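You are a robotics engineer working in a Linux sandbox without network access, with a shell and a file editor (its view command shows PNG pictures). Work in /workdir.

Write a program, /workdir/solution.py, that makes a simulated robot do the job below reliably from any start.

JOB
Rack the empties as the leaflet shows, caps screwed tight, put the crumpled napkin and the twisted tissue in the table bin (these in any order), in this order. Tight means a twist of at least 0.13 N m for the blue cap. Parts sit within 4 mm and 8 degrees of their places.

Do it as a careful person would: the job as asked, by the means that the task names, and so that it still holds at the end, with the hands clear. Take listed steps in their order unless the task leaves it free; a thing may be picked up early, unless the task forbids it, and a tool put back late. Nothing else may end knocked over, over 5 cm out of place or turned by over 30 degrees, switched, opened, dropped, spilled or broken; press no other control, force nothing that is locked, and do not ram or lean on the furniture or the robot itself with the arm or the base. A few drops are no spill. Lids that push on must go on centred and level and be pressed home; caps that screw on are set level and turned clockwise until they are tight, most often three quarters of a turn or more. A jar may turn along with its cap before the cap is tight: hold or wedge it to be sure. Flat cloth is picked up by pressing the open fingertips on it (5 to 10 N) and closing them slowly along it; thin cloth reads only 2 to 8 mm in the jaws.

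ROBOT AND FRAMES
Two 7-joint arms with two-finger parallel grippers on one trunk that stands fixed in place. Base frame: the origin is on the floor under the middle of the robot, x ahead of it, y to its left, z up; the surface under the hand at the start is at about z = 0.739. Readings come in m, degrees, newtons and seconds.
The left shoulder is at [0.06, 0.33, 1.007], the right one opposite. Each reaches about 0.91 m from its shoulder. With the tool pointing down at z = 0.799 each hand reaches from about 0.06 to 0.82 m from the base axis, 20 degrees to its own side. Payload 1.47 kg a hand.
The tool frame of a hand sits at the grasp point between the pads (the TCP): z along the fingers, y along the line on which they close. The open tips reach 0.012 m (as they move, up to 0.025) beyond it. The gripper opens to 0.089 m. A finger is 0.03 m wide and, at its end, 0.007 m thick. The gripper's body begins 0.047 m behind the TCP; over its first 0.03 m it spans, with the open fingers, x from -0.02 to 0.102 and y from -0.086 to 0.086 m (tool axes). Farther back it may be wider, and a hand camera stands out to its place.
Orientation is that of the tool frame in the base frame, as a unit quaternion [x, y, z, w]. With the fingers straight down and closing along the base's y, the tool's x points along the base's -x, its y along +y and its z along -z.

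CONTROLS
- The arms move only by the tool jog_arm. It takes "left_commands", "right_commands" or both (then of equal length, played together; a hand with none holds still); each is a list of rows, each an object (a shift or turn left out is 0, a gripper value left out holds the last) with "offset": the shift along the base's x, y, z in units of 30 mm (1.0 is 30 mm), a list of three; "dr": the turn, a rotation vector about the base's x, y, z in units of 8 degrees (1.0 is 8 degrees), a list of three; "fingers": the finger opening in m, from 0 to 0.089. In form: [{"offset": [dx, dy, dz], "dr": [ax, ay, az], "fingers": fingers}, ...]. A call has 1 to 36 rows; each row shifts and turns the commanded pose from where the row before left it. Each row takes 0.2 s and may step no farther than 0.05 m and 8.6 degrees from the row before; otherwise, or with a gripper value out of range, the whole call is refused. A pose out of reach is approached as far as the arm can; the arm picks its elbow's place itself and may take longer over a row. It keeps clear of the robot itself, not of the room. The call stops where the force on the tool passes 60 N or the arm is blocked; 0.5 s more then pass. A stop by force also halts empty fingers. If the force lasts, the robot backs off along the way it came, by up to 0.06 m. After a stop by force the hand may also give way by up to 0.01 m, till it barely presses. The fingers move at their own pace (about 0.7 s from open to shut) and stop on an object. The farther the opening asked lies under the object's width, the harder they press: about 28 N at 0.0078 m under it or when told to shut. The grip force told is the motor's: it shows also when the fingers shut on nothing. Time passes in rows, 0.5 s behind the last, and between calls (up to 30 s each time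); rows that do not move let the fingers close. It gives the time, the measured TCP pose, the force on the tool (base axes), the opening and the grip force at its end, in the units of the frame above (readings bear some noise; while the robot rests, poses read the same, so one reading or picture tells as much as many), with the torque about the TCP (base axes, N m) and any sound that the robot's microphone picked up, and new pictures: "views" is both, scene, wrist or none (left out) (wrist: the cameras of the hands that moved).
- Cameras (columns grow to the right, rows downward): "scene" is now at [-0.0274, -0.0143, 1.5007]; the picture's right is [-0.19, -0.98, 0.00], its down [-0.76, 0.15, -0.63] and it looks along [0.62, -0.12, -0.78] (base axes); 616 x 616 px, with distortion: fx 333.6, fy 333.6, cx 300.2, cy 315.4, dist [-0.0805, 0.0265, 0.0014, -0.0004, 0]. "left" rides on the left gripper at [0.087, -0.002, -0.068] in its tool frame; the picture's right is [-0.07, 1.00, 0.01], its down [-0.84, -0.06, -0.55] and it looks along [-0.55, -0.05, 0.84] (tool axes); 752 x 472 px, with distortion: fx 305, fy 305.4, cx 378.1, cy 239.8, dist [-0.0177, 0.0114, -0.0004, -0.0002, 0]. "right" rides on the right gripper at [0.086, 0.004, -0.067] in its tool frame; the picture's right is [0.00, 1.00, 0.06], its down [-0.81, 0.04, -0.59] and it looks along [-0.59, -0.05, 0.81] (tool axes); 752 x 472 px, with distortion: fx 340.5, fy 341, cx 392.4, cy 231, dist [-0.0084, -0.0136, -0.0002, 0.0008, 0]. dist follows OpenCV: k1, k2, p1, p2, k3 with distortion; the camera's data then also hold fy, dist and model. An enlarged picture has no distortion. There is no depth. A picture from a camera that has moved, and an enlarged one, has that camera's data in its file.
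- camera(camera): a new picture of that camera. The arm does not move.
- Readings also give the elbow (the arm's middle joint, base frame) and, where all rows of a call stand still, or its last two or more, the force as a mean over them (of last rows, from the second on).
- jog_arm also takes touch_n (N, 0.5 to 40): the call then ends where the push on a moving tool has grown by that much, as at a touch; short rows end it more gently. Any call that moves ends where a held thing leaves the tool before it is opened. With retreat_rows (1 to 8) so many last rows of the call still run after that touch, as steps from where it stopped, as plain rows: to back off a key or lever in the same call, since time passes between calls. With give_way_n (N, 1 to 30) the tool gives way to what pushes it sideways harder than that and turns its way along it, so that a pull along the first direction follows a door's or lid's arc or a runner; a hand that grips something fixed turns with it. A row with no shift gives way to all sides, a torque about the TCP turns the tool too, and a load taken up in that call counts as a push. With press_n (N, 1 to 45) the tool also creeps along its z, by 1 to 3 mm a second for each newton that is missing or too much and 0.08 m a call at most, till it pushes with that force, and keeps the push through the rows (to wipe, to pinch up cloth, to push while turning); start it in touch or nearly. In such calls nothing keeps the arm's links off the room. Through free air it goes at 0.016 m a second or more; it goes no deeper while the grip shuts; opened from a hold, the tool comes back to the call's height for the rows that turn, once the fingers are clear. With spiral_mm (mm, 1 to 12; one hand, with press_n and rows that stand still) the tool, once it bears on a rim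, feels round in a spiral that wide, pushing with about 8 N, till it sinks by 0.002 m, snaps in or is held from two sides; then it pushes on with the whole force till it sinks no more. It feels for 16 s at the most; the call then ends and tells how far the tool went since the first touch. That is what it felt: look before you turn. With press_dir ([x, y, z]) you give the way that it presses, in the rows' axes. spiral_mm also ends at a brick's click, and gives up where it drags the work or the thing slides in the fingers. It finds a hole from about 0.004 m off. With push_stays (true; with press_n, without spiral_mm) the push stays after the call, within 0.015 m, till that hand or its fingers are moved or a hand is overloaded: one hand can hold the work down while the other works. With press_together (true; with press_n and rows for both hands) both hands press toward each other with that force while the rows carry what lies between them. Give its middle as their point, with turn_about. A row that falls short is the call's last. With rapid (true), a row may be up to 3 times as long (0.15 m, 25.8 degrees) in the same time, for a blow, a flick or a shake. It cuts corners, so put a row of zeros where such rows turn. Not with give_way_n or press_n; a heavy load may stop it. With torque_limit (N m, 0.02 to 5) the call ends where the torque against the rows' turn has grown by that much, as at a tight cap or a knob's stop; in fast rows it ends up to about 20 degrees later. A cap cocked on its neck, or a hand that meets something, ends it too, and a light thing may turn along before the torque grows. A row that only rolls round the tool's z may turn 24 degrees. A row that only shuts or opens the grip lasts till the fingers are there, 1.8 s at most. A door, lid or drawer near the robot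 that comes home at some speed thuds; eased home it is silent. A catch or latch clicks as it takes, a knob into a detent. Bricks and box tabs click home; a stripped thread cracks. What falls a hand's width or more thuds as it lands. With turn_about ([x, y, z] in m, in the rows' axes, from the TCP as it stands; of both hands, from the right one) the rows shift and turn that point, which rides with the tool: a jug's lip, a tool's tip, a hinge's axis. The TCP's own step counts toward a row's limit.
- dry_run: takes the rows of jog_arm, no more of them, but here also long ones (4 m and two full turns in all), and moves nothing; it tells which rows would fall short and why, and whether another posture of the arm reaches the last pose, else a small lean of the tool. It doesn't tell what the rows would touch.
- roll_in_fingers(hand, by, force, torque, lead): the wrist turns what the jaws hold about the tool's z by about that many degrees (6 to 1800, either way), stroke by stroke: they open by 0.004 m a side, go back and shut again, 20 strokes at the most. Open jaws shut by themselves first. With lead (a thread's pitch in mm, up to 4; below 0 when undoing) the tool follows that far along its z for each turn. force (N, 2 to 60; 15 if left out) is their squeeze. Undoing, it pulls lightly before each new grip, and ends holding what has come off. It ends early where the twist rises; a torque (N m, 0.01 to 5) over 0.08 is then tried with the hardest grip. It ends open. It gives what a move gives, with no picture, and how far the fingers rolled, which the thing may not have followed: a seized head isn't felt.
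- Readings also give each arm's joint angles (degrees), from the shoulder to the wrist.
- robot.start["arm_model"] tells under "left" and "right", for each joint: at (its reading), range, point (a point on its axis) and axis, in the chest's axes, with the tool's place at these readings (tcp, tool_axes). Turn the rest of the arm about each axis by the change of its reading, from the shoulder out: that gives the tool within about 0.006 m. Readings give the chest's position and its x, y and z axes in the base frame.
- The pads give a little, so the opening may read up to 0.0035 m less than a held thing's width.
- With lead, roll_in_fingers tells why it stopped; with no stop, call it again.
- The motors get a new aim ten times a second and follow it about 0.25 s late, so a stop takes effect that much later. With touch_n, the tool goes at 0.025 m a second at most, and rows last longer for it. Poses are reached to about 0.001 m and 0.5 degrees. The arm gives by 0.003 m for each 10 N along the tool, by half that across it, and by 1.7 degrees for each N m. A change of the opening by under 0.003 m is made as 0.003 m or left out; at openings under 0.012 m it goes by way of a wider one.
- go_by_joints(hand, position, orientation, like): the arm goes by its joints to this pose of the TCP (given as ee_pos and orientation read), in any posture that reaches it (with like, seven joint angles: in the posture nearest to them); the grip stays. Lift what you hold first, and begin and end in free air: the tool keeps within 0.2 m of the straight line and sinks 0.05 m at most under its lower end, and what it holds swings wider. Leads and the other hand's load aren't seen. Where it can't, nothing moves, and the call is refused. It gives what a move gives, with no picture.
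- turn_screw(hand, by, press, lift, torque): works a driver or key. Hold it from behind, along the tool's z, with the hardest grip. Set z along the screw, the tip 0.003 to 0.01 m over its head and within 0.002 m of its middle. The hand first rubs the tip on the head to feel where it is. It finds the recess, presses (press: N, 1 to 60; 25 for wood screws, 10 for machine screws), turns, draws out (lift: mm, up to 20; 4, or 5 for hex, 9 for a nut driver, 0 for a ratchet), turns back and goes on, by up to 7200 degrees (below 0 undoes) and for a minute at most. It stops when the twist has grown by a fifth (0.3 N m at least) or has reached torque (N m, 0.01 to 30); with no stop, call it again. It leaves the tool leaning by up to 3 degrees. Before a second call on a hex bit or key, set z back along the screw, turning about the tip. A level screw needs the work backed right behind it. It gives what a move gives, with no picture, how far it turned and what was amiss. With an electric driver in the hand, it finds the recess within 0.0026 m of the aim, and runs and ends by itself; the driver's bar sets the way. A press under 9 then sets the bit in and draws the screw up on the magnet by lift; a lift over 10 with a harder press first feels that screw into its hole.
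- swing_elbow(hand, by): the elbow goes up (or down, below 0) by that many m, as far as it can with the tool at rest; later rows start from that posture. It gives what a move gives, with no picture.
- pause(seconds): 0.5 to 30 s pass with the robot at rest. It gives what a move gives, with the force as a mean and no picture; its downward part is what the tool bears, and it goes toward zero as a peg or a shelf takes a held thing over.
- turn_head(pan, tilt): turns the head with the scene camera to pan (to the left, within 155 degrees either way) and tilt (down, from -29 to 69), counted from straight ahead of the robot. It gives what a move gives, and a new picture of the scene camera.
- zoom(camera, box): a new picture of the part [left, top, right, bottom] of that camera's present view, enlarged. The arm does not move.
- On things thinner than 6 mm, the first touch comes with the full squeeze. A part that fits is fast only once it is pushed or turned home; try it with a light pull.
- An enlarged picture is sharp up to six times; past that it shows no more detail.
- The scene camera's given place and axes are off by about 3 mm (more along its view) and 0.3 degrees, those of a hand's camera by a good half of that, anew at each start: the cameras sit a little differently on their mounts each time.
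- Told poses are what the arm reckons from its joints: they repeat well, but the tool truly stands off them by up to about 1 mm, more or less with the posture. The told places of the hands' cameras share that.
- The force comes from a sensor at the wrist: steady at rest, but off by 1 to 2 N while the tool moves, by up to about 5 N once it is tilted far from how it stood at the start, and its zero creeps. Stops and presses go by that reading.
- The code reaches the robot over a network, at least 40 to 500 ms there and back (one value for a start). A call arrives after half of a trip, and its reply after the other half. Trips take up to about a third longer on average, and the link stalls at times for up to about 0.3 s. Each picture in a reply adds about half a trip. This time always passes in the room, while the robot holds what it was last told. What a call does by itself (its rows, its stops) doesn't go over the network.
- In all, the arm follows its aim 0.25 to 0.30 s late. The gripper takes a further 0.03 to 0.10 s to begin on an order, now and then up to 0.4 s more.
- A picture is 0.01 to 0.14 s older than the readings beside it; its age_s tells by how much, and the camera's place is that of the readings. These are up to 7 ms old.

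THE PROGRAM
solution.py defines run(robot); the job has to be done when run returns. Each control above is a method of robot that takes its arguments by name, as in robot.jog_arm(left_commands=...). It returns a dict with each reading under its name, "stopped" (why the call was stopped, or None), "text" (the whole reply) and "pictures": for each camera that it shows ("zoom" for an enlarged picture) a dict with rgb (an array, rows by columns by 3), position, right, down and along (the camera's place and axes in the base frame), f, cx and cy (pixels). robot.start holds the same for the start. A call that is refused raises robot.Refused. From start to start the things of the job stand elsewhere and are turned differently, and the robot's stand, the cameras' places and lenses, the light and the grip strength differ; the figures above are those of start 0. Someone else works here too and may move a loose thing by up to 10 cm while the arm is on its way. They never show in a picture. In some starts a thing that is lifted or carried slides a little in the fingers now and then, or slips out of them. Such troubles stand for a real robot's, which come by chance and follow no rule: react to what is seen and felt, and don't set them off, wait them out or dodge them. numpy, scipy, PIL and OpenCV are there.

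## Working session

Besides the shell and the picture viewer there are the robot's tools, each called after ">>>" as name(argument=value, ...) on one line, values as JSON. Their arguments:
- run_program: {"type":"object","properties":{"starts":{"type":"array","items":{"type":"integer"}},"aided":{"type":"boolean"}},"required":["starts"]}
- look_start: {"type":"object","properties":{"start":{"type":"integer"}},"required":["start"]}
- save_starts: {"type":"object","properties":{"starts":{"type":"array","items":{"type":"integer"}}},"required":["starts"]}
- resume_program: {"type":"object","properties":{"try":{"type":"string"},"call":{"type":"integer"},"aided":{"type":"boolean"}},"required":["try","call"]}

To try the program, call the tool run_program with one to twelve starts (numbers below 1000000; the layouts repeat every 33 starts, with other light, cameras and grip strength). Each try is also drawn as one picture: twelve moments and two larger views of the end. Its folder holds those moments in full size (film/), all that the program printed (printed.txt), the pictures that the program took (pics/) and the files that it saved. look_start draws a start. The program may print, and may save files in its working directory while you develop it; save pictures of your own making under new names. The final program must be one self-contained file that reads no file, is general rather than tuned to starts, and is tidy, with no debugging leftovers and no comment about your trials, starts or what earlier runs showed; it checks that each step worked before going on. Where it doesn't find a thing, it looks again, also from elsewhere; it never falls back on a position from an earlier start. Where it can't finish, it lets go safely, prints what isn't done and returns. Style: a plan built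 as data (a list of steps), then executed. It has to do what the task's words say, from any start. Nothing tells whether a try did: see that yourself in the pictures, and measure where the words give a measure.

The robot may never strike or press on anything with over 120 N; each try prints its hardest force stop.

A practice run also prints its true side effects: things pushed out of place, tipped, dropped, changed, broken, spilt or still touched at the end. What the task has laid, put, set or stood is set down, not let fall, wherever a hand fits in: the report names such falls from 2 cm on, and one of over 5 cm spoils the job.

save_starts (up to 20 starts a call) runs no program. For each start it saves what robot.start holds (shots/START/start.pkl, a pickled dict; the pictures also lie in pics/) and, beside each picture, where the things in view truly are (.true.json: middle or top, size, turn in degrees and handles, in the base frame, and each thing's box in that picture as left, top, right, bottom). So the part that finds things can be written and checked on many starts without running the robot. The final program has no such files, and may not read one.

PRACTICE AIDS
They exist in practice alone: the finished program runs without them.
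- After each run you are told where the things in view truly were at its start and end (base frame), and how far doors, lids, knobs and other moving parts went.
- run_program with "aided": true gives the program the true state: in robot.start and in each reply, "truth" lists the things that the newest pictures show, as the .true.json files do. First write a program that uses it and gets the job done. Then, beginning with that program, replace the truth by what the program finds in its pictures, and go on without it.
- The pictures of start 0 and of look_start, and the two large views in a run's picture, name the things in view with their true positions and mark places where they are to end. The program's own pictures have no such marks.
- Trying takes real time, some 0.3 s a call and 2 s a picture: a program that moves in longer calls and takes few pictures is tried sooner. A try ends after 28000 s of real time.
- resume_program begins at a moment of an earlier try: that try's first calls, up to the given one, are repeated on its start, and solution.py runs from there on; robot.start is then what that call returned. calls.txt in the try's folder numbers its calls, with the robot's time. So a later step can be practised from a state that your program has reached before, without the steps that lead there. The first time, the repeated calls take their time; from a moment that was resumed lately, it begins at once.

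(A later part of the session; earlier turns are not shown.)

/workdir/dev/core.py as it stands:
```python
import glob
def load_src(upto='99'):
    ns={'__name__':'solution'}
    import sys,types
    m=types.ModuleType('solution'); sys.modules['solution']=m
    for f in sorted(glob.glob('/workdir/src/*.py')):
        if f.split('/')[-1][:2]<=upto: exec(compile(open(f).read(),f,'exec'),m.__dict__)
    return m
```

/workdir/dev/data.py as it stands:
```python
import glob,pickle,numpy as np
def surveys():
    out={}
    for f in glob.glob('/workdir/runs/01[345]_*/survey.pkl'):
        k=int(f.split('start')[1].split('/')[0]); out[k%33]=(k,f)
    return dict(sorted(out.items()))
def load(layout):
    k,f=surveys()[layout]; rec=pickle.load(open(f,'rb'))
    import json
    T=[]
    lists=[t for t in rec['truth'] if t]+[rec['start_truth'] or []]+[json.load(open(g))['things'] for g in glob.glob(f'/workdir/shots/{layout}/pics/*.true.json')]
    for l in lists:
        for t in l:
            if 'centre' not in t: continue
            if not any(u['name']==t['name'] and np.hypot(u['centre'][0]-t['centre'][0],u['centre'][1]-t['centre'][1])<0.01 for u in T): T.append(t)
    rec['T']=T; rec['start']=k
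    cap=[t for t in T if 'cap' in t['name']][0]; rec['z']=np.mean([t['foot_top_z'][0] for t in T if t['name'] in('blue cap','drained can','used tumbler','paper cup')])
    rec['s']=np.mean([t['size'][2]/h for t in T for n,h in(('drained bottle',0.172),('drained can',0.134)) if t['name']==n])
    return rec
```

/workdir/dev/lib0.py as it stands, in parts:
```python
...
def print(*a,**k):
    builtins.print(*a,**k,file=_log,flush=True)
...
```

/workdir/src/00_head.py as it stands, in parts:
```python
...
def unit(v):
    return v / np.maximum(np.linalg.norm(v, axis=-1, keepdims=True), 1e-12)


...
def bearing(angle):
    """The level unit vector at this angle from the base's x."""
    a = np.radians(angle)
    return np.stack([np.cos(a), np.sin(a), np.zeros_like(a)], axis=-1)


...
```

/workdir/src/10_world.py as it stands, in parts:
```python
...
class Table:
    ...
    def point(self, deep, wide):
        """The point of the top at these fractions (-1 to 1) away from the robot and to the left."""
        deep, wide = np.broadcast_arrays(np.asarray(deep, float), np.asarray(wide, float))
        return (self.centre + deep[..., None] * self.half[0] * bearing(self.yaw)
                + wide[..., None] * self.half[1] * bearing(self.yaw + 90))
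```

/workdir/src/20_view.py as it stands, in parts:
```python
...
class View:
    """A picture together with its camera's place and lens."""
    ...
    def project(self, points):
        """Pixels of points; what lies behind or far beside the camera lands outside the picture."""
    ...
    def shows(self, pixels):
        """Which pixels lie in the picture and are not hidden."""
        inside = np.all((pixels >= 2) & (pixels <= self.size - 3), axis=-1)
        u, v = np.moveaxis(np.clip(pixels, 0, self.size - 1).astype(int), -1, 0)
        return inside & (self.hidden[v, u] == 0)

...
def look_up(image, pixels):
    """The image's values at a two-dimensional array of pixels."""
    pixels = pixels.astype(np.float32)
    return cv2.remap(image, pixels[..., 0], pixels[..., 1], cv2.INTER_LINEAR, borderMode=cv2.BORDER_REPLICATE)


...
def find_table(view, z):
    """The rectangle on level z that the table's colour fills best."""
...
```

View /workdir/out/a.png

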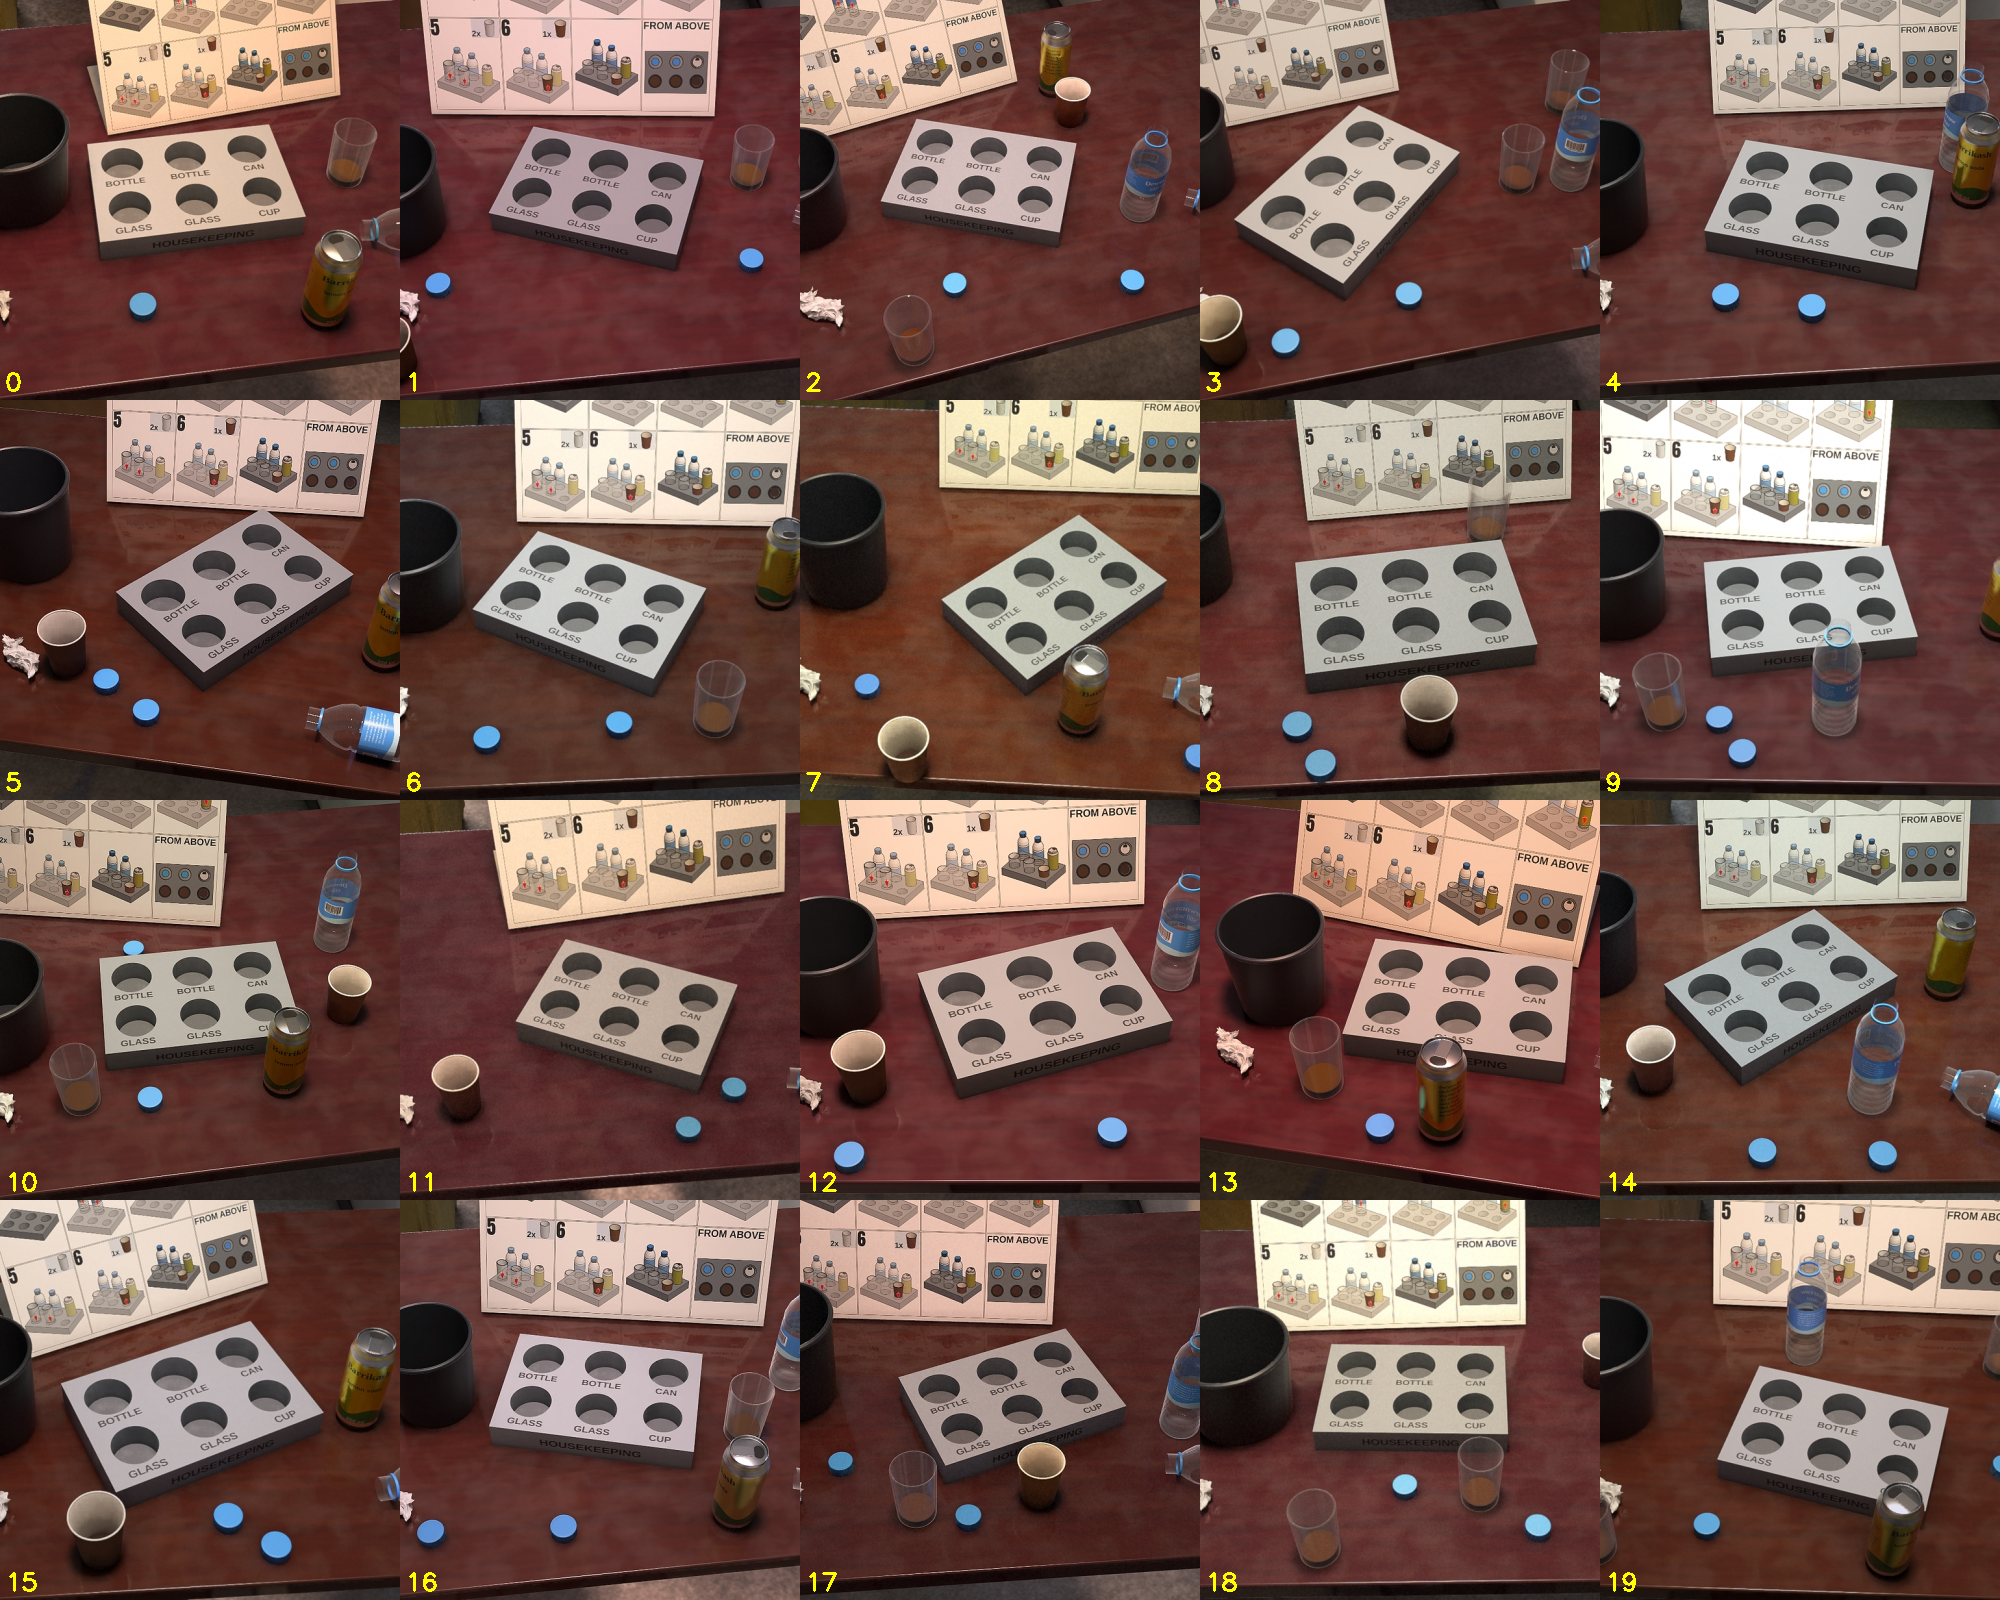

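```bash
cd /workdir
cat > dev/stats.py <<'EOF'
import sys; sys.path.insert(0,'/workdir/dev')
import data,cv2,numpy as np,collections
from core import load_src
S=load_src('20')
rows=collections.defaultdict(list)
rng=np.random.default_rng(0)
for L in data.surveys():
    r=data.load(L); z=r['z']; s=r['s']
    vs=[S.View(c,p) for c,b,p in r['views']]; t=S.find_table(vs[1],z)
    cad=[x for x in r['T'] if 'caddy' in x['name']][0]
    for i,v in enumerate(vs):
        if i==0: continue
        log=np.log(cv2.GaussianBlur(v.rgb,(0,0),0.8).astype(np.float32)+8); F=np.stack([log[...,0]-log[...,1],log[...,2]-log[...,1],log[...,1]],-1)
        def med(P):
            px=v.project(P); ok=v.shows(px)
            if ok.mean()<0.15: return None
            return np.median(S.look_up(F,px[ok][None])[0],0)
        wood=med(t.point(rng.uniform(-.9,.9,3000),rng.uniform(-.9,.9,3000)))
        if wood is None: continue
        u=S.bearing(cad['yaw']); w=S.bearing(cad['yaw']+90); c=np.array([*cad['centre'][:2],z+0.04*s])
        white=med(c+np.array([a*s*u+b*s*w for a in(-.045,.045) for b in np.linspace(-.08,.08,20)]))
        if white is not None: rows['wood-white'].append(wood-white); rows['white'].append(white); wh=white
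        rows['wood'].append(wood)
        def ball(c,rad): return np.array(c)+rng.uniform(-rad,rad,(60,3))*[1,1,0.2]
        for x in r['T']:
            n=x['name']; c=x['centre']
            def add(name,h,rad):
                m=med(ball([c[0],c[1],z+h*s],rad))
                if m is not None: rows[name+' -wood'].append(m-wood); rows[name+' abs'].append(m)
            if 'cap' in n: add('cap',.015,.007)
            if 'can' in n: add('can',.06,.012); add('cantop',.134,.012)
            if 'tumbler' in n: add('glass',.06,.012); add('dregs',.014,.01)
            if 'cup' in n: add('cupin',.072,.016); add('cupout',.02,.01)
            if 'bottle' in n and x['tilt']<20: add('label',.08,.015)
            if 'bin' in n: add('bin',.125,.04)
            if 'napkin' in n or 'tissue' in n: add('paper',.015,.006)
np.set_printoptions(precision=2,suppress=True,linewidth=200)
for k in sorted(rows):
    a=np.array(rows[k]); print(f'{k:14s}',len(a),*[np.percentile(a[:,j],[1,10,50,90,99]) for j in range(3)])
EOF
python3 dev/stats.py
```

```text
bin -wood      119 [-0.56 -0.5  -0.44 -0.36 -0.08] [-0.07 -0.02  0.09  0.24  0.32] [-1.1  -0.93 -0.73 -0.54  0.44]
bin abs        119 [-0.06 -0.01  0.05  0.15  0.2 ] [-0.13 -0.07  0.    0.07  0.11] [2.88 3.09 3.29 3.5  4.54]
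can -wood      123 [-0.55 -0.42 -0.13  0.05  0.26] [-1.84 -1.55 -1.02  0.08  0.22] [-0.57 -0.12  0.12  0.76  1.61]
can abs        123 [-0.05  0.07  0.34  0.52  0.56] [-1.91 -1.64 -1.08 -0.04  0.02] [3.43 3.87 4.17 4.78 5.51]
cantop -wood   113 [-0.56 -0.52 -0.44 -0.37 -0.08] [-0.08 -0.05  0.06  0.19  0.25] [0.24 0.34 0.63 1.45 1.65]
cantop abs     113 [-0.07 -0.02  0.05  0.14  0.2 ] [-0.14 -0.12 -0.03  0.03  0.09] [4.31 4.4  4.64 5.4  5.55]
cap -wood      249 [-1.14 -1.03 -0.85 -0.56 -0.45] [-0.03  0.12  0.28  0.45  0.61] [0.14 0.98 1.2  1.39 1.49]
cap abs        249 [-0.65 -0.51 -0.37 -0.14  0.07] [-0.03  0.05  0.2   0.31  0.37] [4.08 5.01 5.25 5.44 5.57]
cupin -wood    117 [-0.55 -0.4  -0.34 -0.25 -0.02] [-0.27 -0.19 -0.07  0.07  0.11] [0.08 0.54 0.87 1.16 1.52]
cupin abs      117 [-0.08  0.06  0.15  0.27  0.32] [-0.32 -0.27 -0.15 -0.09  0.03] [4.13 4.56 4.9  5.21 5.48]
cupout -wood   119 [-0.55 -0.33  0.01  0.19  0.36] [-0.51 -0.42 -0.13  0.06  0.17] [-0.97 -0.8  -0.47  0.62  1.54]
cupout abs     119 [-0.08  0.15  0.52  0.67  0.81] [-0.6  -0.52 -0.25 -0.08  0.05] [2.99 3.24 3.52 4.61 5.49]
dregs -wood    228 [-0.5  -0.25 -0.14 -0.06  0.26] [-0.62 -0.44 -0.18  0.02  0.19] [-0.61  0.14  0.32  0.48  1.36]
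dregs abs      228 [-0.06  0.23  0.36  0.46  0.55] [-0.64 -0.48 -0.27 -0.11  0.04] [3.49 4.18 4.32 4.53 5.39]
glass -wood    220 [-0.46 -0.28 -0.2  -0.05  0.22] [-0.81 -0.37  0.01  0.1   0.19] [-0.04  0.15  0.3   0.43  1.18]
glass abs      220 [0.01 0.19 0.32 0.46 0.56] [-0.86 -0.48 -0.07 -0.01  0.06] [4.   4.15 4.29 4.52 5.22]
label -wood    115 [-0.97 -0.78 -0.47 -0.2  -0.13] [-0.03  0.01  0.18  0.41  0.53] [0.1  0.25 0.39 0.68 0.87]
label abs      115 [-0.41 -0.25  0.01  0.31  0.36] [-0.14 -0.07  0.08  0.3   0.36] [4.15 4.25 4.45 4.7  4.86]
paper -wood    219 [-0.55 -0.49 -0.43 -0.37 -0.23] [-0.14 -0.09  0.02  0.14  0.21] [1.07 1.21 1.33 1.46 1.57]
paper abs      219 [-0.03  0.    0.07  0.17  0.21] [-0.23 -0.13 -0.06 -0.01  0.05] [5.02 5.17 5.36 5.51 5.56]
white          120 [-0.07 -0.02  0.05  0.14  0.18] [-0.15 -0.1  -0.03  0.03  0.08] [5.01 5.15 5.28 5.41 5.49]
wood           160 [0.16 0.37 0.5  0.6  0.74] [-0.31 -0.21 -0.08  0.01  0.07] [3.76 3.87 4.02 4.21 4.29]
wood-white     120 [0.09 0.37 0.45 0.49 0.55] [-0.24 -0.19 -0.05  0.06  0.08] [-1.44 -1.38 -1.24 -1.12 -1.02]
```

```bash
cd /workdir && cat dev/objgrid.py; python3 - <<'EOF'
import sys; sys.path.insert(0,'/workdir/dev')
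import data,cv2,numpy as np
from core import load_src
S=load_src('20')
# billboard views of standing things through their axis, with a metric grid
import lib0
ims=[]
for L,name in ((9,'bottle'),(14,'bottle'),(12,'bottle'),(13,'can'),(15,'can'),(13,'tumbler'),(17,'cup')):
    r=data.load(L); s=r['s']; v=S.View('scene',r['views'][3][2])
    ts=[t for t in r['T'] if name in t['name'] and t['tilt']<20]
    t=min(ts,key=lambda t:np.linalg.norm(v.project(np.array(t['centre']))-308))
    c=np.array([*t['centre'][:2],r['z']]); side=S.unit(np.cross(c-v.origin,S.UP))
    u,h=np.meshgrid(np.arange(-.04,.04,.0003),np.arange(.2,-.03,-.0003))
    im=S.look_up(v.rgb,v.project(c+s*(u[...,None]*side+h[...,None]*S.UP)))[:,:,::-1].copy()
    for k in range(0,19):
        y=int((.2-k*.01)/.0003); cv2.line(im,(0,y),(12,y),(0,255,255),1); cv2.putText(im,str(k),(14,y+4),0,.35,(0,255,255),1)
    for k in range(-3,4):
        x=int((.04+k*.01)/.0003); cv2.line(im,(x,0),(x,12),(0,255,255),1)
    ims.append(im)
cv2.imwrite('out/a.png',np.hstack(ims))
EOF
```

```text
import sys; sys.path.insert(0,'/workdir/dev')
from lib0 import *; import cv2, json
T=json.load(open('shots/0/pics/000_scene.true.json'))['things']
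def grid(pic,o,ea,eb,a,z,S,gam=0.7):
    a=np.arange(*a,1/S); z=np.arange(z[1],z[0],-1/S)
    A,Z=np.meshgrid(a,z)
    uv=proj(pic,o+A[...,None]*ea+Z[...,None]*eb).astype(np.float32)
    im=cv2.remap(pic['rgb'],uv[...,0],uv[...,1],cv2.INTER_CUBIC)
    im=(255*(im/255.)**gam).astype(np.uint8); g=im.copy()
    for k in np.arange(-20,22,1):
        x=int((k/100-a[0])*S); y=int((z[0]-k/100)*S)
        cv2.line(g,(x,0),(x,im.shape[0]),(255,0,0) if k==0 else (0,200,0),1); cv2.line(g,(0,y),(im.shape[1],y),(255,0,0) if k==0 else (0,200,0),1)
    im=cv2.addWeighted(im,0.7,g,0.3,0)
    for k in np.arange(-20,22,1):
        x=int((k/100-a[0])*S); y=int((z[0]-k/100)*S)
        cv2.putText(im,str(k),(x+2,12),0,0.4,(255,255,0),1); cv2.putText(im,str(k),(2,y-2),0,0.4,(255,255,0),1)
    return im
ims=[]
for i in (1,0,2,3,5):
    t=T[i]; pic=load(f'runs/003_start0/pics/{7+i:03d}_zoom')
    c=np.array(t['centre']); v=c-pic['position']
    if i==1:
        a=np.radians(t['yaw']-90); eb=np.array([np.cos(a),np.sin(a),-0.035]); ea=np.cross(v,eb); o=c-eb*0.0865
    else:
        eb=np.array([0,0,1.]); ea=np.cross(v,eb); o=np.array([c[0],c[1],0.739])
    ea/=np.linalg.norm(ea)
    ims.append(grid(pic,o,ea,eb,(-0.04,0.04),(-0.035,0.195),4500))
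cv2.imwrite('out/a.png',np.hstack(ims)[:,:,::-1])
t=T[11]; pic=load('runs/003_start0/pics/018_zoom'); a=np.radians(t['yaw'])
cv2.imwrite('out/b.png',grid(pic,np.array([*t['centre'][:2],0.7795]),np.array([np.cos(a),np.sin(a),0]),np.array([-np.sin(a),np.cos(a),0]),(-0.15,0.15),(-0.11,0.11),4000,1)[:,:,::-1])
```

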